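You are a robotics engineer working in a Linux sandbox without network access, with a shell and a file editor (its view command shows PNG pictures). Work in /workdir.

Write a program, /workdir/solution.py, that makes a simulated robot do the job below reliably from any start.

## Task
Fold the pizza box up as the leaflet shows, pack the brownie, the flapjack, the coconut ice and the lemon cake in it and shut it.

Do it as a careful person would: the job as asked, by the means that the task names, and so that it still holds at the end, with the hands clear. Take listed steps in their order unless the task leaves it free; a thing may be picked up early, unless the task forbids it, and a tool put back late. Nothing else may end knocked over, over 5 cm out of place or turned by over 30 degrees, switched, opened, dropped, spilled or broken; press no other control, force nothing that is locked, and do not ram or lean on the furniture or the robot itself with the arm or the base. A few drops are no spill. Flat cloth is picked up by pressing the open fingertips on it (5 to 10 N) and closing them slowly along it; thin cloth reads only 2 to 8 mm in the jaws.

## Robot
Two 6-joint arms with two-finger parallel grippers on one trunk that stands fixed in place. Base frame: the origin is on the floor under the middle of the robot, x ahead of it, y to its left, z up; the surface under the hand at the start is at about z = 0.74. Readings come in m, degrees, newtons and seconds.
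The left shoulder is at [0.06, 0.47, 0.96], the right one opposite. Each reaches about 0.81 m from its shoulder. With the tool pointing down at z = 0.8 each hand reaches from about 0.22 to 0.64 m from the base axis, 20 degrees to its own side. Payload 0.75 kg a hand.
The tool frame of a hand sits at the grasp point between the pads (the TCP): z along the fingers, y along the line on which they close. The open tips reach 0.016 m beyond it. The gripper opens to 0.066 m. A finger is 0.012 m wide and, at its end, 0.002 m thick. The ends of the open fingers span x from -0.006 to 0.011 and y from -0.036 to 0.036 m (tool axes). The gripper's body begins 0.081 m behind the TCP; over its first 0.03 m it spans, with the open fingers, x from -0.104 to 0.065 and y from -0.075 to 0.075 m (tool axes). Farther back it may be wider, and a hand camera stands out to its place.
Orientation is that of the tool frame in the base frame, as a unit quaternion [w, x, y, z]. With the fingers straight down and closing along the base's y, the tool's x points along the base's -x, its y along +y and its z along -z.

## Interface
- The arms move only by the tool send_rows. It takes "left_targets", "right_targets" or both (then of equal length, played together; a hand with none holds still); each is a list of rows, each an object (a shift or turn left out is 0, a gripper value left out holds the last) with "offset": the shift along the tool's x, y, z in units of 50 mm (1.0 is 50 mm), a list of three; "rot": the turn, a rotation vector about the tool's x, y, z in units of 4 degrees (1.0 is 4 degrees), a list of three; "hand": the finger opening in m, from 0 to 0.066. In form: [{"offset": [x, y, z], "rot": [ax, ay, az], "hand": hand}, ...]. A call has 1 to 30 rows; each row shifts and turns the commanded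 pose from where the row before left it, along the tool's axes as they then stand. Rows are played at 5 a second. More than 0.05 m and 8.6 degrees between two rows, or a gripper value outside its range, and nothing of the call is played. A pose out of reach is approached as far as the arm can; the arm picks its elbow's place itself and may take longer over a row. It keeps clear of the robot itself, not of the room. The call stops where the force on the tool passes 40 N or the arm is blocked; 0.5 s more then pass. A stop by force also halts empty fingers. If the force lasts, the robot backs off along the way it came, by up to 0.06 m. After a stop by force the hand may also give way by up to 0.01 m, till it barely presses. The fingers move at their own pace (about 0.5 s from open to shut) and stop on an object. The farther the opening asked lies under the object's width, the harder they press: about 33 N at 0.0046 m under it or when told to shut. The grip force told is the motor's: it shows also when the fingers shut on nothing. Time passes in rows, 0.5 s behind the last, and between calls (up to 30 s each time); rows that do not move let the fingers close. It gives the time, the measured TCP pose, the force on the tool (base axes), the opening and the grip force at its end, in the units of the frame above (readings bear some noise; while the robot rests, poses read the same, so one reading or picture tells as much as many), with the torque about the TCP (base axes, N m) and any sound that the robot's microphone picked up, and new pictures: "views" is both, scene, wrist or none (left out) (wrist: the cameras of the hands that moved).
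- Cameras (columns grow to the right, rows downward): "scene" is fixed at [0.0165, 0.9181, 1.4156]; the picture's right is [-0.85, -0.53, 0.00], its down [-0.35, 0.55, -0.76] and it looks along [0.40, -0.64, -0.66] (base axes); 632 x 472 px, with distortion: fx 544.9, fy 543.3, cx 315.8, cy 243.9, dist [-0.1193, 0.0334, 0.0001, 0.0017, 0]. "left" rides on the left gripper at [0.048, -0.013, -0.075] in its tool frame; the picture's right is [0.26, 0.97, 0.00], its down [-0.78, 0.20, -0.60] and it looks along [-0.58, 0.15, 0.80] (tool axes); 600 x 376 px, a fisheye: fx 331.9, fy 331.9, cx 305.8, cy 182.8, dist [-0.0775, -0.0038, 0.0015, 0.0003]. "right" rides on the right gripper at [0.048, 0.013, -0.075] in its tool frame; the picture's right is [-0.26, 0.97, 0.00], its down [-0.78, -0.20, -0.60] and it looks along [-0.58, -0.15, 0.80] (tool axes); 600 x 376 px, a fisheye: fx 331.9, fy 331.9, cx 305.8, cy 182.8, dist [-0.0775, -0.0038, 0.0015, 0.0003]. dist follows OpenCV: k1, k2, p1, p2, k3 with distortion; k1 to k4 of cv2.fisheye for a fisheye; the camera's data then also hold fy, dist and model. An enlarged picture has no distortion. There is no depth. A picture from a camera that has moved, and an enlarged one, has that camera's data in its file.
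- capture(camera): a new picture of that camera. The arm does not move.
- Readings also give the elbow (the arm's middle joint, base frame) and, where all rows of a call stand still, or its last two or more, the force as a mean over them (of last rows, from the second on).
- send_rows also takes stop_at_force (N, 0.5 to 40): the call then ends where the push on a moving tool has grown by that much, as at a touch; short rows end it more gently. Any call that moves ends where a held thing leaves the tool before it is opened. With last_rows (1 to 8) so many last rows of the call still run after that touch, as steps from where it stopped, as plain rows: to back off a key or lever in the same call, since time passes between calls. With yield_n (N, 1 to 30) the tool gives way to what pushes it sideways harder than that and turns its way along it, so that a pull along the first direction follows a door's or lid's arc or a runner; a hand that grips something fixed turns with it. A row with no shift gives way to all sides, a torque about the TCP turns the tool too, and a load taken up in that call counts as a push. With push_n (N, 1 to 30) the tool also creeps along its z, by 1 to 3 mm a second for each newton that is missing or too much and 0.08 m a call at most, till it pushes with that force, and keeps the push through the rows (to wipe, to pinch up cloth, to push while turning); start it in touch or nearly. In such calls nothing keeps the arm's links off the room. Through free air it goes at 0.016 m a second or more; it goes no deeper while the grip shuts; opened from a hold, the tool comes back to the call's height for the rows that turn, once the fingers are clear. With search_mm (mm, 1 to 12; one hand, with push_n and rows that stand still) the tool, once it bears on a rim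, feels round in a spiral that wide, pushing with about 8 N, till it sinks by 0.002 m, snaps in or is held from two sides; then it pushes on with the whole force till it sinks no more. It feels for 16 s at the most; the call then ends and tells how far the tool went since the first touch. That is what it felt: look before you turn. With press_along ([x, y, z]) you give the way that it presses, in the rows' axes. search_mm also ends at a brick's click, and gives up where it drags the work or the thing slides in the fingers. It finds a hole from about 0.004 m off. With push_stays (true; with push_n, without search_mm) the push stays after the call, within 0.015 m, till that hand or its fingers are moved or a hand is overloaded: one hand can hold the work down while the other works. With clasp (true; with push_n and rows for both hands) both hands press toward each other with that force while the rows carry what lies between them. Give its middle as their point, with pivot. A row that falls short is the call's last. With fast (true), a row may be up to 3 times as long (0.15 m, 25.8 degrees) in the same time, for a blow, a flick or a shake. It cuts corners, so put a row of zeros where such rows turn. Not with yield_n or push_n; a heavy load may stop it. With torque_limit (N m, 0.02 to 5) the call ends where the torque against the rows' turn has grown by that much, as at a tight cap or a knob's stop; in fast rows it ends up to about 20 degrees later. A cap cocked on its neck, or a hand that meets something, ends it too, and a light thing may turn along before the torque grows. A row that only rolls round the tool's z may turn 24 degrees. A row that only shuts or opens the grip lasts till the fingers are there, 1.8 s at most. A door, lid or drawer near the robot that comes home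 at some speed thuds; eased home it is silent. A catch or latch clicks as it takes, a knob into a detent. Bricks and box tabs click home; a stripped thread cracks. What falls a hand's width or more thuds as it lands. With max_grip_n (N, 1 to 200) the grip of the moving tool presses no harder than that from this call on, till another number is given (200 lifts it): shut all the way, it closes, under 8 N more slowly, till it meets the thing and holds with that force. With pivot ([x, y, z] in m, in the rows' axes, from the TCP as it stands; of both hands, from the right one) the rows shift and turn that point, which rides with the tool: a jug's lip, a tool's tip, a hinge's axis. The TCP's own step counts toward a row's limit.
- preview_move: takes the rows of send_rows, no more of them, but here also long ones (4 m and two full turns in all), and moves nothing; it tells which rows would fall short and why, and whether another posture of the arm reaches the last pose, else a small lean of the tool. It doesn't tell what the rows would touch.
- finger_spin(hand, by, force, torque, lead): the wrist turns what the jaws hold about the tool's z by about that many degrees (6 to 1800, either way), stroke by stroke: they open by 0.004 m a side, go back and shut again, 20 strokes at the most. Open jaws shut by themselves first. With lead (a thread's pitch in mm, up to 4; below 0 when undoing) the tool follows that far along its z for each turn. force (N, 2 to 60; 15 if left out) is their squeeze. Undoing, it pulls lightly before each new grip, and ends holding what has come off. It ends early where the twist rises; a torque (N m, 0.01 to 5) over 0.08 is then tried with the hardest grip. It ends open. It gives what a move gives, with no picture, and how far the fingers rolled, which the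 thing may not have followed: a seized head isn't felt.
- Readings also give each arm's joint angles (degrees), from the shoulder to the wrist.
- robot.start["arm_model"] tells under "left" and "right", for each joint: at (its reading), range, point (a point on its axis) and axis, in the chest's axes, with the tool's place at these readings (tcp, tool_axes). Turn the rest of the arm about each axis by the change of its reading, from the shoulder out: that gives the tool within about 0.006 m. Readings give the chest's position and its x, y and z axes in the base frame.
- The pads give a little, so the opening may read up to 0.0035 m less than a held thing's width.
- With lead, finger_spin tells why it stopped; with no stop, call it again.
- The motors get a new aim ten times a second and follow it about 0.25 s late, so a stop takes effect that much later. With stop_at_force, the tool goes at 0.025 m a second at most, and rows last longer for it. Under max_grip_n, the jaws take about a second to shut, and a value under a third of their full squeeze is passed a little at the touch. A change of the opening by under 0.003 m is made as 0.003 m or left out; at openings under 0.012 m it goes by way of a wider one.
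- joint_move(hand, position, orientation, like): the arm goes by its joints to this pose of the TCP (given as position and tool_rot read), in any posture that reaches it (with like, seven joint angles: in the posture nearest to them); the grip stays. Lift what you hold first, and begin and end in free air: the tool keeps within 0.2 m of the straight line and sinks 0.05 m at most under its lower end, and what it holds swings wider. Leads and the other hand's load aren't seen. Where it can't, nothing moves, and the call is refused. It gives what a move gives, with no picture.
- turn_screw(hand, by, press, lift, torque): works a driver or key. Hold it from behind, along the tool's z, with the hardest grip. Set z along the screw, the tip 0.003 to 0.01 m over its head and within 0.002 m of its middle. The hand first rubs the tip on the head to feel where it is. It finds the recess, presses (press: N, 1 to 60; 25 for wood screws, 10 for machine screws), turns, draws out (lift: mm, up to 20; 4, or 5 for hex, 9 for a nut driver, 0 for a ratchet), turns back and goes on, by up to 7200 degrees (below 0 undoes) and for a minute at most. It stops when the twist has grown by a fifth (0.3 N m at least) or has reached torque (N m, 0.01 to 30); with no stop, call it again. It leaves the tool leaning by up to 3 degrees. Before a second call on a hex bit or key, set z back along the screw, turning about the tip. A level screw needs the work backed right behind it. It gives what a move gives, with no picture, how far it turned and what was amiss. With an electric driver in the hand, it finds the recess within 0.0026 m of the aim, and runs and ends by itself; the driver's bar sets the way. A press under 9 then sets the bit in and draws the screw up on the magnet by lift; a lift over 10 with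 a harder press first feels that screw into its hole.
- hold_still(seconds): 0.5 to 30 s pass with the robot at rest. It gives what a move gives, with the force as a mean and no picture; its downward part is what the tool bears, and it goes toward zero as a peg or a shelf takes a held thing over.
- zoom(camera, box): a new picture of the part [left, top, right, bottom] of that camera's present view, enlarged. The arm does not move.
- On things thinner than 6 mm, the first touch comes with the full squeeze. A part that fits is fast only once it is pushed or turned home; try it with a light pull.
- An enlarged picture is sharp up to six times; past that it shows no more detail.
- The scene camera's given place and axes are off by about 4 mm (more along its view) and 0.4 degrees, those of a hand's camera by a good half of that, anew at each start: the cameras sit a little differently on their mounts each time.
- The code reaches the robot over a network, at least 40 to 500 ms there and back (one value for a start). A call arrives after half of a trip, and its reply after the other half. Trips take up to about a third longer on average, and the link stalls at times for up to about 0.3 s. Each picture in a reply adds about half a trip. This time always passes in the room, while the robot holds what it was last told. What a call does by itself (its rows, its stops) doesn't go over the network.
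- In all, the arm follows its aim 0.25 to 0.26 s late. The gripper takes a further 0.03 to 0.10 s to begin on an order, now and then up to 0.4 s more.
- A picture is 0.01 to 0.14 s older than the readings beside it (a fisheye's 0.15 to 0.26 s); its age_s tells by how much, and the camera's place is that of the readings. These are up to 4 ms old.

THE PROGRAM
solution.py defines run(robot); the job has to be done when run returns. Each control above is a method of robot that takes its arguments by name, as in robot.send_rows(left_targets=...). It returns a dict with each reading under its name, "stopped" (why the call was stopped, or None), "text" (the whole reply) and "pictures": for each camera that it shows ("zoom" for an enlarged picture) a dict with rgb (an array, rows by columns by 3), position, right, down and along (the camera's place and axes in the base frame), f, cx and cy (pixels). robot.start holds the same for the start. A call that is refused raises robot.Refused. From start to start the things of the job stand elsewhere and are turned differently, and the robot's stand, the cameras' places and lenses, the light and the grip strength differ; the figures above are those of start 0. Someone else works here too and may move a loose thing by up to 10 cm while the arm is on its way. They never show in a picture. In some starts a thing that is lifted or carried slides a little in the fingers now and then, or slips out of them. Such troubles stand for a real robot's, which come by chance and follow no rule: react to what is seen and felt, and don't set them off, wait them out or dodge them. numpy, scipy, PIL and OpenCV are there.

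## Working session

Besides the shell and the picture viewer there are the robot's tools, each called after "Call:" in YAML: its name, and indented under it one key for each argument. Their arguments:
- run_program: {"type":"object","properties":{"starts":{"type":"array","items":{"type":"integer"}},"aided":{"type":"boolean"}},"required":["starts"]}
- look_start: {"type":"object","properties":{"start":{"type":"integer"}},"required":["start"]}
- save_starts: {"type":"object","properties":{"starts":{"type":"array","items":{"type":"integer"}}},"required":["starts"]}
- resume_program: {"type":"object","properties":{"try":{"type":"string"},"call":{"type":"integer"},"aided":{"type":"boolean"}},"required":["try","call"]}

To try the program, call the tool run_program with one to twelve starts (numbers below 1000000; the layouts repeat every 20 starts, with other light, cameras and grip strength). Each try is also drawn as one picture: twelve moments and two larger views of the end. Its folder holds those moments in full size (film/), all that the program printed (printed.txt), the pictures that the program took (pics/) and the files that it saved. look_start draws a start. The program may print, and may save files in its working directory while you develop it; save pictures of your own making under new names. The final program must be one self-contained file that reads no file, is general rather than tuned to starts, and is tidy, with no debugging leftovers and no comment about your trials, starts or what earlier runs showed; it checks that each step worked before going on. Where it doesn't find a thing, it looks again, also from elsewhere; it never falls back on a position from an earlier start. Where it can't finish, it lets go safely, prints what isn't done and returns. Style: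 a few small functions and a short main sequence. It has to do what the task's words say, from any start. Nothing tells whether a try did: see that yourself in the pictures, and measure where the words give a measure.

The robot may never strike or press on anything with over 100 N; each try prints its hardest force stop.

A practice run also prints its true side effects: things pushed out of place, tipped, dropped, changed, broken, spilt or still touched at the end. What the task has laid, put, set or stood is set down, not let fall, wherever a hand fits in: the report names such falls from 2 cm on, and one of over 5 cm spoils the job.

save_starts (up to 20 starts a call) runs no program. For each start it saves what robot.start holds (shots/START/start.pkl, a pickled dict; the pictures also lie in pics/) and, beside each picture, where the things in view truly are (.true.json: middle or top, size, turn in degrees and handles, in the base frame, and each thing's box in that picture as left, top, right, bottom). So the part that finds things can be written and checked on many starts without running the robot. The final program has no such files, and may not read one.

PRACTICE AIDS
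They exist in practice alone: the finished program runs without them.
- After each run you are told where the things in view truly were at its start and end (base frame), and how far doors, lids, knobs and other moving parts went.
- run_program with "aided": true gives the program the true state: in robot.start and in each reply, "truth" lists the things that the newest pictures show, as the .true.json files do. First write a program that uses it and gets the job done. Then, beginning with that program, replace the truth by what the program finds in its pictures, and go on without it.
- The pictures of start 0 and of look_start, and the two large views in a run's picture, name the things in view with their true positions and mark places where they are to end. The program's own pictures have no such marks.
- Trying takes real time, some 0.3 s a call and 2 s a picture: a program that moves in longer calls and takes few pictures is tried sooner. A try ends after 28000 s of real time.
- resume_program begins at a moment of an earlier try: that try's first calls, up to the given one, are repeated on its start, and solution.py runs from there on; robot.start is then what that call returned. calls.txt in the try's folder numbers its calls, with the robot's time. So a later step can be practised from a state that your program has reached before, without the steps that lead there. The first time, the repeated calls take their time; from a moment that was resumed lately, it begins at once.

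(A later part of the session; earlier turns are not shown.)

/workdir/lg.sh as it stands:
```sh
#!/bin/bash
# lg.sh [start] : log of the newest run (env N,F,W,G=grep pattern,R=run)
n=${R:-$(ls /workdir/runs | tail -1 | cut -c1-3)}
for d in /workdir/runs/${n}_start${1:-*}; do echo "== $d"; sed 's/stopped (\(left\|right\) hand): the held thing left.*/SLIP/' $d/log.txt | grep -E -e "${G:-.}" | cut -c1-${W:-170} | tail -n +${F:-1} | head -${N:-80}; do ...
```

```bash
cd /workdir; cat dev/cal.py dev/ops.py dev/dbg.py dev/e_loc.py dev/e1.py dev/e_run.py
```

```text
# ------------------------------------------------------------------ calibration
def sighting(view, box):
    """The camera's pose in the box frame, measured in one picture of the flat blank, with its covariance."""
    _, nudge, covariance, support = view.fit(box, (0.01, 0.01), (20, 5), {})
    pivot, R = view.eye + view.axes @ vec(0, 30, 100) + nudge[:3], rot(nudge[3:]) @ view.axes
    noise = covariance[3:9, 3:9] + np.diag(np.repeat([0.9, 0.2], 3) ** 2)
    B = box.axes()
    return view.hand, view.q, (pivot - box.at(0, 0)) @ B, B.T @ R, np.linalg.inv(np.linalg.cholesky(noise)), support


def adjust(hands, box, sightings):
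    """Find the joint offsets, camera mounts and box place that explain the sightings; returns their misfits."""
    def misfits(x):
        B, errors = rot(Z, x[2]), []
        for hand, q, pivot, R, whiten, _ in sightings:
            eye, axes = hand.camera(q, *x[3:].reshape(2, 2, 6)[hands.index(hand)])
            shift = B @ pivot + vec(*x[:2], 0) - eye - axes @ vec(0, 30, 100)
            errors.append(whiten @ np.r_[shift, rotvec(B @ R @ axes.T)])
        return np.array(errors)

    sd = np.tile(np.repeat([2.5, 2.5, 0.3], (6, 3, 3)), 2)
    x = np.r_[box.place, np.ravel([(hand.offsets, hand.mount_error) for hand in hands])]
    x = least_squares(lambda x: np.r_[misfits(x).ravel(), x[3:] / sd], x, loss='soft_l1', f_scale=2, ftol=1e-4).x
    box.place = x[:3]
    for hand, (offsets, mount_error) in zip(hands, x[3:].reshape(2, 2, 6)):
        hand.offsets, hand.mount_error = offsets, mount_error
    return norm(misfits(x))


def park(hand):
    hand.travel(vec(270, 400 * hand.side, 200), tool(0), OPEN, height=max(130, hand.goal()[0][2]))


# Viewpoints: x, y from the box's middle, z, then yaw, lean and the direction of the lean.
SURVEY = {'left': [(290, 110, 170, 0, 0, 0), (340, 220, 130, -90, 0, 0), (380, 320, 150, -120, 20, 90),
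                   (300, 100, 120, -90, 35, 0), (400, 100, 120, -90, 35, 180), (330, 0, 130, 0, 30, 90),
                   (330, 40, 130, 90, 10, 90), (330, 200, 140, 90, 30, 90), (300, 260, 140, 0, 25, -90)],
          'right': [(300, -250, 200, 60, 10, -110), (340, -260, 130, 90, 0, 0), (300, -170, 130, 0, 30, -90),
                    (330, -150, 130, -90, 40, -110), (380, -220, 150, 130, 20, 180), (260, -220, 140, 45, 20, 0)]}


def calibrate(left, right):
    """Find the flat blank and use it as a target to calibrate both arms and their cameras."""
    box, sightings = Box((350, 200, 0)), []
    left.travel(vec(270, 240, 260), tool(0), OPEN)
    left.look().search(box, 200, 45)
    for hand in (left, right):
        for i, (x, dy, z, *attitude) in enumerate(SURVEY[hand.name]):
            p, R = vec(x, box.place[1] + dy, z), tool(*attitude)
            while slack(posture(hand.side, p, R)) < 6 and abs(p[1]) < 470:
                p[1] += 20 * hand.side
            hand.travel(p, R)
            view, seen = hand.look(), Box(box.place)
            if i < 3:
                view.search(seen, 50, 9)
            sightings.append(sighting(view, seen))
            misfit = adjust([left, right], box, [s for s in sightings if s[-1] > 40])
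        park(hand)
    log([int(s[-1]) for s in sightings], misfit)
    return box




# ------------------------------------------------------------------ creasing a flap with one hand
WIDTH = {'side': 51.5, 'wing': 44.4, 'flap': 42.5, 'inner': 55.4, 'front': 57.0}


def ease(hand, way):
    q, least = NEUTRAL, 99
    for p, R, *_ in way:
        q = posture(hand.side, p, R, q)
        least = min(least, slack(q))
    return least


def fold_of(box, name):
    return box.folds[name] + (box.folds['top'] if name == 'inner' else 0)


class Straddle:
    """A hand astride a crease: one fingertip, `inside` from it, pins the card while the other works the flap."""

    def __init__(self, hand, box, name):
        _, crease, outward, _ = PANELS['top' if name == 'inner' else name]
        self.hand, self.crease, self.out = hand, box.at(*crease, 3), box.axes() @ vec(cos(outward), sin(outward), 0)
        self.upright = tool(box.place[2] - (90 if outward % 180 == 0 else 0))
        self.width, self.rest = WIDTH[name.split()[-1]], fold_of(box, name)
        self.inside = min(40, 62 - self.width * cos(self.rest) - 0.06 * self.rest)
        self.force, self.wanted, self.extra, self.lean, self.lag = 0 * Z, 18 * Z, vec(1, -1), 0, 0
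        self.twist = max((0, 1, -1), key=lambda twist: min(14, ease(hand, self.sweep(twist))))

    def sweep(self, twist):
        self.twist = twist
        return [self.at(lean, 60) for lean in range(0, 46, 5)]

    def at(self, lean, gap, opening=None, z=0):
        """The waypoint at a lean toward the card's middle. A sideways twist keeps the wrist from straightening."""
        twist, lean = self.twist * np.clip(lean - 16, 0, 18), lean + self.lag
        n = self.out * cos(lean) + Z * sin(lean)
        anchor = self.crease - self.inside * self.out + (z + 6 * abs(sin(twist))) * Z
        return (anchor + n * gap / 2, rot(n, twist) @ rot(np.cross(self.out, Z), lean) @ self.upright,
                gap if opening is None else opening, push(self.force, -n * gap / 2))

    def step(self, press, drag, lean, gap, opening, squeeze):
        """Go to a lean, pressing down and dragging inward, with corrections for how the last step ended."""
        hand, wanted = self.hand, press * Z + drag * self.out
        miss = self.wanted - hand.force
        self.extra = np.clip(self.extra + vec(0.5 * miss[2], 0.3 * miss @ self.out), (-8, -4), (14, 4))
        self.wanted, self.force = wanted, -wanted - self.extra @ (Z, self.out)
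        n = hand.pose()[1][:, 1]
        self.lag = np.clip(self.lag + 0.5 * (self.lean - np.degrees(np.arctan(n[2] / (n @ self.out)))), -4, 4) * (lean > 5)
        self.lean = lean
        return hand.move(self.at(lean, gap, opening), step=8, max_grip_n=squeeze)

    def share(self):
        """The part of the press that the pinning fingertip bears."""
        hand = self.hand
        turning = 1000 * hand.moment @ np.cross(Z, self.out) + TIP[2] * hand.force @ self.out
        return 0.5 + turning / (hand.gap * max(hand.force[2], 5))

    def land(self):
        """Set both fingertips down, the outer one as low as it will go."""
        self.lean = -3.7 if self.rest < 4 else -1.5
        self.hand.move(self.at(self.lean, OPEN, z=self.width * sin(self.rest) + 8))
        self.hand.settle(2.5)
        way, self.force = self.at(self.lean, OPEN), -14 * Z
        done = self.hand.move(way, self.at(self.lean, OPEN), step=15)
        while done and self.share() < 0.2 and self.lean < 0:
            done = self.step(20, 0, self.lean + 0.35, OPEN, OPEN, 6)
        return done

    def span(self, lean):
        """The fingers' gap while the flap's edge stays where it met the finger."""
        rise = min(0.75, sin(self.rest) + self.inside / self.width * sin(lean))
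        return self.inside * cos(lean) + self.width * np.sqrt(1 - rise ** 2)

    def follow(self, press, drag, lean, squeeze):
        """Lean on with the flap's edge pinched."""
        gap = self.hand.gap + self.span(lean) - self.span(self.lean)
        return self.step(press, drag, lean, gap - 0.5, gap - 3 - squeeze / 4, squeeze)

    def fold(self, angle):
        """Pinch the flap's edge, lean the hand and close it, till the flap is at `angle` or goes no farther."""
        hand, last = self.hand, self.inside * sin(angle) / sin(angle - 45)
        if not (self.land() and self.step(20, 0, self.lean, 62, 60, 6) and hand.grip(54, 6)):
            return
        if self.rest < 3:
            way = [(25, 0, self.lean + 0.7, 7), (27, 4, 0, 10), (27, 8, 2, 14)] + [(27, 10.5, lean, 15.5) for lean in (5, 9, 13, 17, 21)]
            return all(self.follow(*stage) and hand.squeeze > 3 for stage in way)
        if not all(self.follow(22, min(4, lean / 4), lean, 7.5 - lean / 10) for lean in (2, 8, 15, 22, 29, 36, 41, 45) if hand.gap > last):
            return
        while hand.gap > last + 1.5:
            gap = hand.gap
            if not self.step(25, 4, 45, max(last, gap - 4), max(last - 3, gap - 6), 5 if gap > 0.75 * self.inside else 14) or hand.gap > gap - 1:
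                return

    def leave(self):
        """Let the flap spring back while the card is still pinned, then lift off."""
        hand = self.hand
        self.force, self.lag = -16 * Z, 0
        hand.move(self.at(self.lean, hand.gap + 3), self.at(self.lean / 2, OPEN), self.at(1, OPEN), step=12, max_grip_n=200)
        self.force = 0 * Z
        hand.move(self.at(1, OPEN, z=4), self.at(1, OPEN, z=70))


def crease(hand, box, name, enough, angle, dwell=0):
    for _ in range(8):
        hand.travel(*Straddle(hand, box, name).at(0, OPEN, z=120)[:3])
        locate(box, hand)
        straddle = Straddle(hand, box, name)
        if straddle.rest >= enough:
            return
        straddle.fold(angle)
        if dwell and hand.gap < 30:
            hand.robot.hold_still(seconds=dwell)
        straddle.leave()


# ------------------------------------------------------------------ taking a standing panel by its faces
def point_on(box, name, u, v):
    """Where the point (u, v) of the flat blank now is, on the named panel."""
    R, t = (part[NAMES.index(name)] for part in box.frames())
    return R @ vec(u, v, 1.5) + t


def take(hand, way):
    """Grip a standing panel at the first waypoint of whichever of two opposite yaws suits the arm."""
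    way = max(([(p, R @ rot(Z, flip), None, load) for p, R, load in way] for flip in (0, 180)), key=lambda way: min(25, ease(hand, way)))
    p, R = way[0][:2]
    hand.travel(p + 60 * Z, R, 34, height=0) if False else hand.travel(p + 50 * Z, R, 34, height=110)
    hand.go(p, R)
    hand.grip(0, 28)
    return way


def let_go(hand):
    p, R = hand.goal()
    hand.move((p, R, None, FREE))
    hand.grip(20, 200)
    hand.go(p + 50 * Z, R)


def carry(hand, box, name, place):
    """Slide the box to a new place by a standing side."""
    u = 115 * np.sign(PANELS[name][1][0])
    boxes = [Box(box.place + t * (place - box.place), box.folds) for t in (0, 0.5, 1)]
    way = take(hand, [(point_on(b, name, u, 0), tool(b.place[2] - 90), FREE) for b in boxes])
    hand.move(*way, step=20)
    let_go(hand)
    box.place = np.array(place, float)


def turn_ear(hand, box, name, angle=138):
    """Take an ear by its faces, press the box down through it and wind it in about its crease."""
    su, sv = np.sign(PANELS[name][1])
    rest, back = box.folds[name], 0.58 * (angle - 12)

    def at(fold, load):
        along = box.axes() @ vec(-su * sin(fold), sv * cos(fold), 0)
        return box.at(86.5 * su, 88.3 * sv, 28) + 33 * along, tool(atan(along[1], along[0])), load

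    press = push(-15 * Z)
    folds = [*np.linspace(rest, angle, 12), *np.linspace(angle, back, 5)]
    first = point_on(box, name, 114 * su, 121 * sv), *at(rest, FREE)[1:]
    way = take(hand, [first] + [at(fold, press) for fold in folds])
    hand.move(*way[:2]) and hand.move(*way[2:13]) and hand.move(*way[13:])
    let_go(hand)


def hover(hand, box, u=0, v=0):
    hand.travel(box.at(u, v, 130), tool(box.place[2] - 90), OPEN)
    locate(box, hand)

import pickle, time, os, re, copy
np.set_printoptions(suppress=True, linewidth=200, precision=1)
LOG = open('log.txt', 'w')
START = int(re.findall(r'start(\d+)', os.getcwd())[0])
TRUE = {'left side': 'near side', 'right side': 'far side', 'left front ear': 'near front ear', 'right front ear': 'far front ear', 'left back ear': 'near back ear',
        'right back ear': 'far back ear', 'front wall': 'front', 'wall top': 'top', 'inner wall': 'inner', 'back wall': 'back', 'lid': 'lid', 'left lid wing': 'near wing',
        'right lid wing': 'far wing', 'lid flap': 'flap'}
SHORT = {'near side': 'NS', 'far side': 'FS', 'near front ear': 'nf', 'far front ear': 'ff', 'near back ear': 'nb', 'far back ear': 'fb', 'front': 'F', 'top': 'T', 'inner': 'I',
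         'back': 'B', 'lid': 'lid', 'near wing': 'nw', 'far wing': 'fw', 'flap': 'fl', 'floor': ''}
KNOWN, SHOWN, LAST, CALLS, VERBOSE = {}, {}, {}, [0], [True]
def log(*a): print(*a, file=LOG, flush=True)
def truth(reply):
    T = {t['name'].replace('pizza box ', ''): t for t in reply.get('truth', [])}
    LAST.update(T)
    KNOWN.update({TRUE[k]: t['now'] for k, t in T.items() if k in TRUE})
    return T
def true_box():
    b = LAST['pizza box']
    return Box([b['centre'][0] * 1000, b['centre'][1] * 1000, b['yaw']], {**dict.fromkeys(NAMES, 0.0), **KNOWN})
def angles(reply):
    T = truth(reply); s = ''
    for k, v in KNOWN.items():
        if abs(v - SHOWN.get(k, 0)) > 1.5: s += f' {SHORT[k]}={v:.0f}'; SHOWN[k] = v
    if 'pizza box' in T:
        b = T['pizza box']; t = f' [{b["centre"][0]*1000:.0f},{b["centre"][1]*1000:.0f},{b["yaw"]:.0f}' + (f' tilt{b["tilt"]}]' if b['tilt'] else ']')
        if t != SHOWN.get('box'): s += t; SHOWN['box'] = t
    return s
def ints(v): return ','.join(f'{x:.0f}' for x in v)
def trace(h):
    (p, R), (g, G) = h.pose(), h.goal(); r = h.reply
    words = [l[:200] for l in r['text'].split('\n') if any(w in l for w in ('sound', 'heard', 'short', 'reach', 'click', 'thud', 'clear of'))]
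    a = angles(r)
    if VERBOSE[0] or words or r['stopped']:
        log(f'{h.name[0]}#{CALLS[0]} @{ints(g)} e{ints(p - g)} F{ints(h.force)} M{ints(100 * np.array(r[h.name + "_moment"])[:2])} a{ints(10 * rotvec(R @ G.T)[:2])} g{h.gap:.1f}/{h.squeeze:.0f}{a}', (r['stopped'] or '')[:100], *words)
class Counted:
    def __init__(s, robot): s.robot, s.start, s.Refused = robot, robot.start, robot.Refused
    def __getattr__(s, k):
        f = getattr(s.robot, k)
        def call(**o):
            CALLS[0] += 1
            r = f(**o); truth(r)
            if r.get('stopped'): log('  STOP', r['stopped'][:90], [ints(r[k]) for k in ('left_ft_force', 'right_ft_force')])
            return r
        return call
_play = Hand.play
def play(self, steps, **o):
    ok = _play(self, steps, **o); trace(self); return ok
Hand.play = play
_look = Hand.look
def look(self):
    was, VERBOSE[0] = VERBOSE[0], False
    v = _look(self); VERBOSE[0] = was
    pickle.dump(dict(picture=v.picture, name=self.name, q=v.q, eye=v.eye, axes=v.axes, mount=self.mount, offsets=self.offsets, mount_error=self.mount_error, t=self.reply['t'], gap=self.gap,
                     truth=dict(LAST), known=dict(KNOWN)), open(f'view{CALLS[0]:04d}.pkl', 'wb'))
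    return v
Hand.look = look
def snap(robot, cam='scene'): robot.capture(camera=cam)
def save(name, hands, **things):
    """Checkpoint for resume_program."""
    state = dict(hands=[{k: v for k, v in vars(h).items() if k not in ('robot', 'reply')} for h in hands], known=KNOWN, last=LAST, calls=CALLS[0],
                 things={k: (type(v).__name__, {a: b for a, b in vars(v).items()}) if hasattr(v, '__dict__') else (None, v) for k, v in things.items()})
    pickle.dump(state, open(f'ck_{name}.pkl', 'wb')); log('CKPT', name, CALLS[0])
def load(robot, file):
    state = pickle.load(open(file, 'rb')); hands = []
    for d in state['hands']:
        h = Hand.__new__(Hand); vars(h).update(d); h.robot, h.reply = robot, robot.start; hands.append(h)
    KNOWN.update(state['known']); LAST.update(state['last']); CALLS[0] = state['calls']; things = {}
    for k, (cls, v) in state['things'].items():
        if cls: things[k] = globals()[cls].__new__(globals()[cls]); vars(things[k]).update(v)
        else: things[k] = v
    return hands, things
def resumed(robot):
    """The checkpoint that this run resumes from, if any."""
    if robot.start['t'] > 0:
        import glob
        tag = open('/workdir/dev/resume.txt').read().split()
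        return load(robot, glob.glob(f'/workdir/runs/{tag[0]}_start{START}/ck_{tag[1]}.pkl')[0])
def calibrated(robot):
    """Both hands and the box, from the cache if this start has been surveyed before."""
    left, right = Hand(robot, 'left'), Hand(robot, 'right')
    file = f'/workdir/cache/cal{START}.pkl'
    VERBOSE[0] = False
    park(right)
    if os.path.exists(file):
        place, left.offsets, left.mount_error, right.offsets, right.mount_error = pickle.load(open(file, 'rb')); box = Box(place)
    else:
        box = calibrate(left, right)
        pickle.dump((box.place, left.offsets, left.mount_error, right.offsets, right.mount_error), open(file, 'wb'))
    VERBOSE[0] = True
    return left, right, box
def locate(box, hand):
    view = hand.look()
    box.folds.update(KNOWN)
    seen, nudge, cov, support = view.fit(box, (8, 3), (0.5, 0.15), {})
    t = true_box().place
    box.place = seen.place if support > 40 and abs(seen.place - t).max() < 5 else t
    log('  seen', seen.place - t, 'n', support, t, {SHORT[k]: round(v) for k, v in KNOWN.items() if abs(v) > 1})
def st_far(L, R, box):
    crease(L, box, 'far side', 75, 139, 15)
def st_near(L, R, box):
    carry(L, box, 'far side', vec(385, 200, 0))
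    crease(L, box, 'near side', 75, 139, 15)
def st_inner(L, R, box):
    carry(L, box, 'far side', vec(360, 240, 0))
    crease(L, box, 'inner', 80, 170, 10)
def st_ears(L, R, box):
    for name in ('near front ear', 'far front ear', 'far back ear', 'near back ear'):
        log('--', name)
        hover(L, box)
        turn_ear(L, box, name)
    hover(L, box)
STAGES = 'far near inner ears'.split()
def run(robot):
    robot = Counted(robot)
    state, todo = resumed(robot), STAGES
    if state:
        (left, right), box = state[0], state[1]['box']
        tag = open('/workdir/dev/resume.txt').read().split()
        todo = tag[2:] or STAGES[STAGES.index(tag[1]) + 1:]
    else:
        left, right, box = calibrated(robot)
    for name in todo:
        log('---', name)
        try:
            globals()['st_' + name](left, right, box)
        except Trouble as e:
            log('TROUBLE', e); return
        save(name, (left, right), box=box)
```

```bash
cd /workdir; R=036 N=400 G='seen|---|STOP|CKPT|^--' ./lg.sh
```

```text
== /workdir/runs/036_start18
--- far
  seen [ 1.2  0.3 -0.6] n 118 [392. 191.   3.] {}
  seen [ 1.6  0.6 -0.2] n 110 [387. 185.   6.] {}
  seen [ 2.1  0.7 -0.3] n 101 [377. 173.  12.] {'FS': 5}
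  seen [ 1.9  0.6 -0.1] n 105 [374. 173.  13.] {'FS': 9}
  seen [ 2.1  0.8 -0.6] n 101 [370. 171.  15.] {'FS': 28}
  seen [3.9 1.2 0.2] n 77 [368. 172.  14.] {'FS': 82}
CKPT far 106
--- near
  seen [ 2.   0.9 -0.1] n 117 [385. 196.   1.] {'FS': 82}
  STOP stopped in row 1 (left hand): the force on the tool passed its limit at 40 N (the readings ['0,-1,-0', '0,-2,0']
  seen [1.7 1.3 0.3] n 121 [393. 191.  -3.] {'FS': 81}
  seen [ 2.   0.2 -0. ] n 99 [399. 188.  -7.] {'NS': 3, 'FS': 81}
  seen [1.9 0.8 0.6] n 94 [404. 183. -12.] {'NS': 8, 'FS': 81}
  seen [ 3.4  0.3 -0.1] n 80 [404. 183. -12.] {'NS': 31, 'FS': 81}
  seen [ 2.2  0.7 -0.3] n 78 [406. 182. -13.] {'nf': -1, 'NS': 80, 'nb': -1, 'FS': 81}
CKPT near 204
--- inner
  seen [ 2.5  0.3 -0.2] n 78 [360. 241.   0.] {'nf': -1, 'NS': 80, 'nb': -1, 'FS': 82}
  seen [2.2 0.5 0.4] n 68 [375. 251.  -5.] {'nf': -1, 'T': 1, 'NS': 80, 'nb': -1, 'FS': 82}
  seen [ 0.5 -0.1  0.5] n 50 [396. 261. -11.] {'nf': -1, 'T': 1, 'NS': 80, 'nb': -1, 'FS': 82}
  seen [-1.5 -0.5  0.7] n 49 [421. 271. -17.] {'nf': -1, 'T': 1, 'NS': 80, 'I': -1, 'nb': -1, 'FS': 81}
  seen [-1.1  1.3  0.6] n 76 [450. 280. -24.] {'nf': -1, 'NS': 80, 'nb': -1, 'FS': 81}
  seen [-2.   2.1  1. ] n 78 [480. 287. -31.] {'nf': -1, 'T': 1, 'NS': 80, 'nb': -1, 'FS': 81}
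  STOP stopped in row 1 (left hand): the force on the tool passed its limit at 40 N (the readings ['-2,1,-0', '1,1,0']
  seen [-2.   2.3  0.7] n 86 [505. 304. -34.] {'nf': -1, 'NS': 80, 'I': 1, 'nb': -1, 'FS': 81}
  STOP stopped in row 1 (left hand): the force on the tool passed its limit at 40 N (the readings ['0,1,3', '0,0,0']
  seen [-0.8  2.   0.2] n 82 [518. 314. -36.] {'nf': -1, 'NS': 79, 'I': 1, 'nb': -1, 'FS': 81}
  STOP stopped in row 2 (left hand): the force on the tool passed its limit at 44 N (the readings ['0,-0,5', '1,0,-1']
CKPT inner 365
--- ears
-- near front ear
  seen [-63.6 -66.2  -0.1] n 36 [565. 353. -44.] {'nf': -1, 'NS': 79, 'nb': -1, 'FS': 81, 'fb': 1}
-- far front ear
  seen [ 213.8  -85.4 -127.6] n 1 [350. 437.  84.] {'nf': -27, 'NS': 81, 'nb': -1, 'FS': 81, 'B': -2, 'fb': 1}
-- far back ear
  seen [ 25.7 -85.   51.1] n 1 [324. 533.  33.] {'nf': -20, 'NS': 79, 'ff': 33, 'nb': 19, 'FS': 82, 'fb': 1}
-- near back ear
  seen [ 2.2  3.6 -0. ] n 90 [322. 530.  34.] {'nf': -20, 'NS': 79, 'ff': 33, 'nb': 18, 'FS': 82, 'fb': 69}
  seen [2.4 3.1 0. ] n 86 [322. 530.  34.] {'nf': -20, 'NS': 79, 'ff': 33, 'nb': 18, 'FS': 82, 'fb': 69}
CKPT ears 421
== /workdir/runs/036_start38
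--- far
  seen [-1.3 -2.  -0.6] n 110 [392. 191.   3.] {}
  seen [-0.9 -1.6  0.2] n 99 [386. 184.   6.] {'FS': 2}
  seen [ 0.2 -1.2 -0.6] n 95 [377. 169.  13.] {'FS': 8}
  seen [-0.1 -1.   0.1] n 98 [373. 167.  14.] {'FS': 26}
  seen [ 1.2 -1.2 -0.2] n 77 [372. 166.  15.] {'ff': -1, 'FS': 82, 'fb': -1}
CKPT far 83
--- near
  seen [ 0.3 -0.4 -0.4] n 87 [388. 201.   1.] {'ff': -1, 'FS': 82, 'fb': -1}
  STOP stopped in row 2 (left hand): the force on the tool passed its limit at 40 N (the readings ['-1,0,5', '0,0,1']
  seen [-1.6  0.6  0.3] n 105 [408. 199.  -3.] {'FS': 81}
  seen [-0.6  0.1 -0.1] n 86 [414. 192.  -8.] {'FS': 81}
  STOP stopped in row 2 (left hand): the force on the tool passed its limit at 40 N (the readings ['0,-0,6', '-0,0,-0']
  seen [ 0.  -0.8 -0.1] n 72 [432. 184. -13.] {'NS': 6, 'FS': 81}
  STOP stopped in row 2 (left hand): the force on the tool passed its limit at 43 N (the readings ['-0,1,4', '1,1,-0']
  seen [ 1.2 -1.6  0. ] n 66 [442. 181. -13.] {'NS': 26, 'FS': 80}
  seen [ 0.9 -1.  -0.3] n 69 [447. 179. -13.] {'NS': 82, 'FS': 80}
CKPT near 196
--- inner
  seen [-0.1 -0.9 -0.4] n 72 [366. 238.   0.] {'NS': 82, 'FS': 82}
  seen [-0.7  0.  -0.4] n 53 [383. 247.  -6.] {'T': 1, 'NS': 82, 'FS': 82}
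  seen [-1.1 -0.6 -0.3] n 65 [407. 258. -12.] {'T': 1, 'NS': 82, 'FS': 82}
  seen [-6.1 -2.3  2.5] n 37 [435. 269. -20.] {'T': 1, 'NS': 82, 'FS': 81}
  seen [-5.3 -0.3  0.7] n 53 [464. 277. -27.] {'T': 1, 'NS': 82, 'FS': 81}
  STOP stopped in row 2 (left hand): the force on the tool passed its limit at 45 N (the readings ['-1,-0,6', '1,-1,-1']
  seen [-38.  -45.4   1.2] n 35 [508. 302. -35.] {'NS': 82, 'FS': 81}
  STOP stopped in row 2 (left hand): the force on the tool passed its limit at 45 N (the readings ['-1,0,5', '1,-0,0']
  seen [-55.5 -54.9   1.4] n 19 [568. 355. -42.] {'NS': 81, 'FS': 81, 'fb': 1}
  seen [-4.2  1.4  0.6] n 58 [576. 357. -43.] {'T': 1, 'NS': 81, 'FS': 81, 'fb': 1}
CKPT inner 364
--- ears
-- near front ear
  seen [ 0.9 -2.   0. ] n 65 [586. 364. -44.] {'T': 1, 'NS': 81, 'FS': 81, 'fb': 1}
  STOP stopped in row 13 (left hand): the held thing left the tool; the commanded pose is now the ['0,-0,1', '0,-1,0']
-- far front ear
  seen [ 168.9 -128.  -102. ] n 0 [418. 490.  58.] {'nf': -11, 'NS': 82, 'FS': 80, 'fb': 1}
-- far back ear
  seen [ 0.2  1.4 -0.3] n 106 [422. 470.  68.] {'nf': -11, 'NS': 82, 'ff': 69, 'FS': 81}
-- near back ear
  seen [-1.   1.1 -0. ] n 108 [425. 476.  70.] {'nf': -11, 'NS': 82, 'ff': 69, 'FS': 82, 'fb': 69}
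  seen [107.7 169.3 111.7] n 12 [316. 299. -40.] {'nf': 26, 'NS': 84, 'ff': 69, 'FS': 82, 'nb': -17, 'fb': 68}
CKPT ears 420
```

```bash
cd /workdir; grep -n -e '--- inner' -e '--- ears' runs/036_start18/log.txt; awk '/--- inner/{f=1} f' runs/036_start18/log.txt | cut -c1-150 | head -75
```

```text
190:--- inner
345:--- ears
--- inner
l#205 @497,162,110 e-1,1,-2 F-4,2,0 M-5,-2 a2,1 g33.9/0 
l#206 @497,162,80 e-0,-0,1 F0,-0,1 M5,-1 a-0,-0 g33.9/0 
l#207 @497,162,30 e0,-0,0 F2,0,0 M1,-3 a1,-1 g33.9/0 
l#208 @497,162,30 e-1,0,-1 F-1,1,5 M4,2 a2,3 g2.1/26 FS=88 [409,182,-13] 
l#209 @451,240,30 e-2,-1,-0 F3,-2,-1 M5,6 a1,2 g1.8/26 [361,240,0] 
l#210 @451,240,30 e-3,-0,-0 F4,-1,-2 M0,10 a0,1 g1.8/26 [360,241,0] 
l#211 @451,240,30 e-3,0,-0 F3,-2,-1 M-4,0 a0,1 g19.9/0 FS=82 
l#212 @451,240,80 e-1,0,0 F-2,0,-2 M-5,-1 a1,-2 g19.9/0 
l#213 @360,71,123 e-0,0,-1 F-2,3,-0 M2,0 a4,1 g65.8/0 
  seen [ 2.5  0.3 -0.2] n 78 [360. 241.   0.] {'nf': -1, 'NS': 80, 'nb': -1, 'FS': 82}
l#216 @362,72,9 e-1,1,-1 F-3,4,1 M0,5 a-1,4 g65.8/0 
l#217 @362,72,1 e-1,-1,3 F-4,9,23 M-45,5 a-2,4 g63.7/0 
l#218 @362,72,1 e-1,-0,2 F-3,3,23 M-62,2 a-6,4 g64.4/0 
l#219 @362,72,1 e-0,0,2 F-2,-2,17 M-52,7 a-5,2 g65.5/0 
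l#220 @362,72,1 e-1,0,2 F-0,-2,14 M-38,5 a-3,2 g65.5/0 
l#221 @362,72,2 e-0,0,2 F-1,-2,17 M22,6 a-2,3 g65.5/0 
l#222 @362,74,2 e-1,0,2 F0,-2,18 M68,11 a-4,2 g61.6/6 
l#223 @362,74,2 e-1,0,2 F0,-2,18 M64,16 a-6,2 g61.6/5 
l#224 @362,75,2 e-1,-0,2 F1,-2,24 M90,10 a-5,2 g61.6/5 
l#225 @362,75,3 e-0,-0,1 F-2,-9,25 M83,19 a1,-1 g61.2/9 T=2 
l#226 @362,75,4 e-1,2,1 F-4,-12,28 M76,29 a12,-11 g61.2/13 [364,243,-1] 
l#227 @362,75,6 e0,6,0 F-4,-13,27 M71,24 a24,-20 g61.2/15 I=2 [369,247,-3] 
l#228 @362,75,8 e1,8,-0 F-5,-12,30 M79,27 a32,-24 g60.9/15 T=6 I=6 [372,249,-4] 
l#229 @362,76,11 e1,9,-0 F-5,-11,29 M76,35 a37,-25 g60.5/14 T=8 I=9 [374,250,-5] 
l#230 @362,77,13 e0,9,0 F-4,-11,29 M68,30 a33,-26 g59.8/15 T=11 I=12 
l#231 @362,78,15 e0,9,0 F-1,-13,26 M49,31 a32,-36 g58.4/13 T=13 I=14 [375,250,-5] 
l#232 @362,72,4 e5,10,1 F-4,11,25 M90,18 a8,5 g66.1/0 T=1 I=-1 [375,252,-5] 
l#233 @362,72,74 e-1,-1,-1 F0,1,-2 M-1,0 a2,-1 g66.1/0 [375,251,-5] 
l#234 @362,72,123 e-1,-1,-1 F-1,1,-2 M0,0 a-1,1 g66.1/0 
  seen [2.2 0.5 0.4] n 68 [375. 251.  -5.] {'nf': -1, 'T': 1, 'NS': 80, 'nb': -1, 'FS': 82}
l#237 @364,83,9 e-0,-0,-1 F-0,-1,1 M1,2 a0,0 g66.1/0 
l#238 @364,83,1 e-1,-1,3 F-2,8,23 M-52,8 a-5,3 g64.4/0 
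l#239 @364,83,1 e-1,-1,2 F-2,3,23 M-65,8 a-5,8 g64.8/0 
l#240 @364,83,1 e-1,-0,2 F-2,-0,17 M-52,16 a-4,6 g65.8/0 
l#241 @364,83,1 e-1,-0,2 F-0,0,16 M-29,7 a-3,5 g65.5/0 [376,251,-5] 
l#242 @364,85,2 e-1,-1,2 F0,-3,16 M60,8 a-4,2 g61.2/1 [376,250,-5] 
l#243 @364,85,2 e-1,-0,2 F1,-3,17 M54,14 a-7,1 g60.9/7 [376,251,-5] 
l#244 @364,86,2 e-1,-1,2 F2,-3,22 M75,11 a-6,4 g60.9/7 
l#245 @364,86,3 e-0,-1,1 F-2,-10,24 M75,14 a1,-3 g60.9/10 I=1 
l#246 @364,86,4 e-1,2,1 F-3,-13,26 M68,15 a13,-12 g60.5/13 T=3 [380,253,-6] 
l#247 @364,86,6 e1,6,-0 F-4,-12,28 M80,15 a25,-20 g60.5/15 I=3 [386,257,-8] 
l#248 @364,87,8 e1,8,-0 F-6,-11,29 M81,20 a32,-23 g60.5/14 T=6 I=6 [388,258,-9] 
l#249 @364,87,11 e1,9,-1 F-5,-11,29 M78,25 a38,-30 g59.8/14 T=8 I=9 [391,259,-10] 
l#250 @364,88,13 e1,10,-1 F-4,-11,30 M75,30 a38,-32 g59.5/15 T=11 I=12 [393,260,-10] 
l#251 @364,89,15 e1,11,-0 F-3,-10,30 M65,26 a39,-38 g58.8/13 T=13 I=14 [395,261,-11] 
l#252 @364,83,4 e7,12,1 F-4,11,26 M96,11 a8,7 g66.1/0 T=1 I=-1 [395,262,-11] 
l#253 @364,83,74 e1,-2,-1 F-1,0,-1 M1,0 a2,1 g66.1/0 [396,261,-11] 
l#254 @364,83,123 e1,1,-1 F-0,0,-2 M-8,-3 a-1,-0 g66.1/0 
  seen [ 0.5 -0.1  0.5] n 50 [396. 261. -11.] {'nf': -1, 'T': 1, 'NS': 80, 'nb': -1, 'FS': 82}
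l#257 @366,95,9 e0,0,-0 F-0,-0,1 M1,-1 a2,1 g66.1/0 
l#258 @366,95,1 e-1,0,3 F-2,8,23 M-53,14 a-5,8 g64.4/0 
l#259 @366,95,1 e-1,0,2 F-2,4,24 M-63,19 a-5,8 g64.8/0 
l#260 @366,95,1 e-0,1,2 F-3,-2,17 M-55,18 a-3,8 g65.8/0 
l#261 @366,95,1 e-0,1,2 F-2,1,16 M-41,10 a-3,5 g65.8/0 
l#262 @366,95,2 e-0,1,1 F-0,-2,15 M48,2 a-2,3 g65.8/0 
l#263 @366,97,2 e-0,1,1 F1,-2,18 M68,3 a-2,4 g61.9/4 
l#264 @366,97,2 e-0,1,1 F0,-2,18 M65,2 a-2,3 g61.9/4 
l#265 @366,97,2 e-0,0,2 F2,-1,23 M91,0 a-5,7 g61.9/5 
l#266 @366,97,3 e-0,1,1 F-3,-9,26 M80,16 a1,1 g61.9/10 I=1 
l#267 @366,97,4 e0,4,0 F-6,-11,27 M71,5 a15,-12 g61.6/12 [402,263,-13] 
l#268 @366,97,6 e6,13,-1 F-6,-11,28 M84,12 a32,-23 g61.6/15 T=3 [411,271,-14] 
l#269 @366,98,9 e7,15,-1 F-6,-10,32 M94,15 a43,-27 g61.2/15 T=6 I=5 [416,273,-16] 
l#270 @366,99,11 e7,17,-1 F-5,-11,28 M73,18 a47,-35 g60.9/14 T=8 I=9 [419,274,-17] 
l#271 @366,100,14 e8,18,-1 F-4,-10,30 M67,25 a46,-39 g60.5/15 T=11 I=12 [421,274,-17] 
l#272 @367,101,16 e8,18,-1 F-4,-8,31 M75,25 a46,-40 g59.8/15 T=13 I=14 
l#273 @366,95,4 e13,16,1 F-2,11,26 M93,-2 a7,3 g66.1/0 T=1 I=-1 [421,273,-17] 
l#274 @366,95,74 e-1,-2,-3 F1,0,-1 M0,-1 a1,-2 g66.1/0 [421,271,-17] 
l#275 @366,95,123 e0,-1,-2 F0,1,-1 M-1,-1 a3,1 g66.1/0 
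  seen [-1.5 -0.5  0.7] n 49 [421. 271. -17.] {'nf': -1, 'T': 1, 'NS': 80, 'I': -1, 'nb': -1, 'FS': 81}
l#278 @372,108,9 e-2,0,-1 F0,-0,1 M-1,4 a2,4 g66.1/0 
l#279 @372,108,9 e-1,0,-2 F1,-0,0 M1,4 a1,-0 g66.1/0 
l#280 @372,108,1 e-2,-0,3 F-5,7,24 M-69,10 a-7,10 g64.8/0 
l#281 @372,108,1 e-2,-0,2 F-3,5,22 M-56,22 a-5,12 g64.8/0 
l#282 @372,108,1 e-2,0,2 F-3,-0,21 M-12,15 a-5,10 g65.1/0 
```

```bash
cd /workdir; awk '/--- ears/{f=1} f' runs/036_start38/log.txt | cut -c1-170 | head -75; ls runs/036_start38/film runs/036_start38 | head -40
```

```text
--- ears
-- near front ear
l#365 @572,358,130 e-2,0,-1 F-5,0,0 M-1,1 a1,3 g65.7/0 
  seen [ 0.9 -2.   0. ] n 65 [586. 364. -44.] {'T': 1, 'NS': 81, 'FS': 81, 'fb': 1}
l#368 @437,338,110 e-0,-2,0 F3,-2,-1 M1,-1 a1,-1 g33.7/0 
l#369 @437,338,79 e-1,-2,2 F2,-0,0 M-3,1 a2,-2 g33.7/0 
l#370 @437,338,29 e-2,-3,-0 F1,-0,1 M1,1 a-1,-0 g33.7/0 
l#371 @437,338,29 e-3,-2,-2 F0,-0,0 M-15,2 a1,-0 g1.8/33 NS=90 [585,366,-44] 
l#372 @440,335,28 e-6,0,-3 F-4,2,15 M22,-16 a8,6 g1.8/33 F=2 B=-2 [585,366,-44 tilt2] 
  STOP stopped in row 13 (left hand): the held thing left the tool; the commanded pose is now the ['0,-0,1', '0,-1,0']
l#374 @471,337,14 e0,0,0 F1,-0,-0 M-1,-10 a0,0 g1.9/33 nf=-26 [419,492,59 tilt2] 
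l#375 @471,337,14 e0,0,0 F-0,0,-0 M5,-9 a0,0 g1.8/33 
l#376 @471,337,14 e-1,0,0 F-2,-0,0 M-3,-2 a0,3 g19.8/0 nf=-11 NS=82 B=0 [418,490,58] 
l#377 @471,337,64 e-0,1,-2 F-0,0,-2 M1,-2 a0,2 g19.8/0 
-- far front ear
l#378 @587,362,130 e-1,-1,-3 F-6,0,0 M1,-5 a-1,2 g65.8/0 
  seen [ 168.9 -128.  -102. ] n 0 [418. 490.  58.] {'nf': -11, 'NS': 82, 'FS': 80, 'fb': 1}
l#382 @569,503,110 e1,-1,-1 F4,2,-1 M-2,4 a-1,-3 g33.8/0 
l#383 @569,503,79 e-2,-1,-1 F1,0,1 M-4,4 a-0,-1 g33.8/0 
l#384 @569,503,29 e-0,-1,-2 F0,1,1 M1,8 a0,-0 g33.8/0 
l#385 @569,503,29 e-1,-1,-4 F2,-0,4 M0,6 a-1,-0 g1.8/33 FS=90 [420,492,59] 
l#386 @567,499,28 e1,3,-3 F7,2,10 M15,11 a5,-2 g1.8/34 ff=0 
l#387 @506,511,28 e-2,1,-4 F4,1,6 M16,1 a4,3 g1.8/33 ff=135 [414,498,55] 
l#388 @530,485,28 e-4,2,-5 F-5,0,15 M-6,-6 a3,9 g1.9/33 ff=86 [422,470,69 tilt1] 
l#389 @530,485,28 e-2,1,-3 F-2,-1,1 M1,-5 a0,6 g1.8/33 ff=83 [423,470,68 tilt1] 
l#390 @530,485,28 e-1,-1,-3 F-2,-0,-0 M1,1 a-2,6 g19.8/0 ff=72 FS=84 [423,470,68] 
l#391 @530,485,78 e2,-1,-2 F0,-0,-2 M0,-2 a-4,1 g19.8/0 ff=69 FS=81 [422,470,68] 
-- far back ear
l#392 @418,490,130 e2,-1,-1 F3,-0,0 M5,0 a-1,-2 g65.9/0 
  seen [ 0.2  1.4 -0.3] n 106 [422. 470.  68.] {'nf': -11, 'NS': 82, 'ff': 69, 'FS': 81}
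l#395 @344,601,110 e3,-0,-0 F2,1,-1 M0,3 a-1,1 g33.9/0 
l#396 @344,601,79 e3,1,-0 F1,0,1 M-3,-2 a1,-3 g33.9/0 
l#397 @344,601,29 e0,1,-2 F1,0,1 M-3,6 a-3,-1 g33.9/0 
l#398 @344,601,29 e-2,1,-4 F1,-0,1 M-5,0 a-0,2 g1.9/29 FS=90 [425,476,68] 
l#399 @342,597,28 e-1,4,-4 F3,5,8 M3,-17 a1,-2 g1.9/30 
l#400 @388,555,28 e-2,-1,-5 F-1,1,8 M-17,-33 a1,3 g2.0/29 F=-0 FS=92 fb=135 [425,476,70] 
l#401 @352,559,28 e-5,-0,-4 F2,2,4 M10,-3 a-0,8 g1.9/29 fb=71 [424,476,70] 
l#402 @352,559,28 e-4,-1,-3 F2,1,-1 M-2,3 a-0,5 g1.9/29 FS=91 [424,476,70 tilt1] 
l#403 @352,559,28 e-3,-0,-2 F1,1,-1 M1,6 a-1,2 g19.9/0 FS=82 fb=69 [425,476,70] 
l#404 @352,559,78 e1,1,-2 F-1,-1,-1 M2,-4 a-2,0 g19.9/0 
-- near back ear
l#405 @422,471,130 e-2,-1,-0 F-3,-0,-1 M1,-4 a-2,1 g65.9/0 
  seen [-1.   1.1 -0. ] n 108 [425. 476.  70.] {'nf': -11, 'NS': 82, 'ff': 69, 'FS': 82, 'fb': 69}
l#408 @279,433,110 e-2,-4,-1 F2,-0,0 M1,-2 a-1,-2 g33.9/0 
l#409 @279,433,79 e-4,-4,-1 F0,0,0 M1,4 a-1,-0 g33.9/0 
l#410 @279,433,29 e-4,-2,-0 F0,0,1 M-3,0 a-2,0 g33.9/0 
l#411 @279,433,29 e-5,-1,-2 F0,0,3 M6,-11 a-2,3 g1.9/33 NS=89 [423,471,70] 
l#412 @280,437,28 e-6,-3,-3 F-2,-3,12 M-19,-15 a-0,5 g1.9/33 B=2 [423,471,70 tilt2] 
l#413 @342,438,28 e-3,5,-3 F-2,4,12 M16,-2 a-0,7 g4.3/33 nf=50 NS=91 nb=3 [297,298,-50 tilt2] 
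l#414 @313,459,28 e-3,0,-3 F2,2,8 M-21,-3 a1,3 g1.8/33 nf=29 NS=88 nb=-40 [313,297,-43 tilt2] 
l#415 @313,459,28 e-4,-0,-3 F1,-0,-2 M2,-6 a-1,4 g1.8/33 nf=25 [316,297,-41 tilt2] 
l#416 @313,459,28 e-3,0,-2 F2,1,-2 M-3,6 a0,1 g19.9/0 NS=84 B=-0 nb=-21 [316,298,-40] 
l#417 @313,459,78 e1,-0,-2 F-0,-0,-2 M6,1 a1,-2 g19.8/0 nb=-17 [316,299,-40] 
l#418 @424,477,130 e-1,-1,-2 F-2,0,1 M3,-3 a-1,-0 g65.9/0 
  seen [107.7 169.3 111.7] n 12 [316. 299. -40.] {'nf': 26, 'NS': 84, 'ff': 69, 'FS': 82, 'nb': -17, 'fb': 68}
CKPT ears 420
runs/036_start38:
calls.txt
ck_ears.pkl
ck_far.pkl
ck_inner.pkl
ck_near.pkl
film
film.png
log.txt
pics
printed.txt
solution.py
view0007.pkl
view0024.pkl
view0045.pkl
view0063.pkl
view0083.pkl
view0094.pkl
view0111.pkl
view0131.pkl
view0153.pkl
view0172.pkl
view0196.pkl
view0207.pkl
view0228.pkl
view0248.pkl
view0267.pkl
view0285.pkl
view0304.pkl
view0326.pkl
view0346.pkl
view0367.pkl
view0380.pkl
view0394.pkl
view0407.pkl
view0420.pkl

runs/036_start38/film:
00_0s.png
01_28s.png
```

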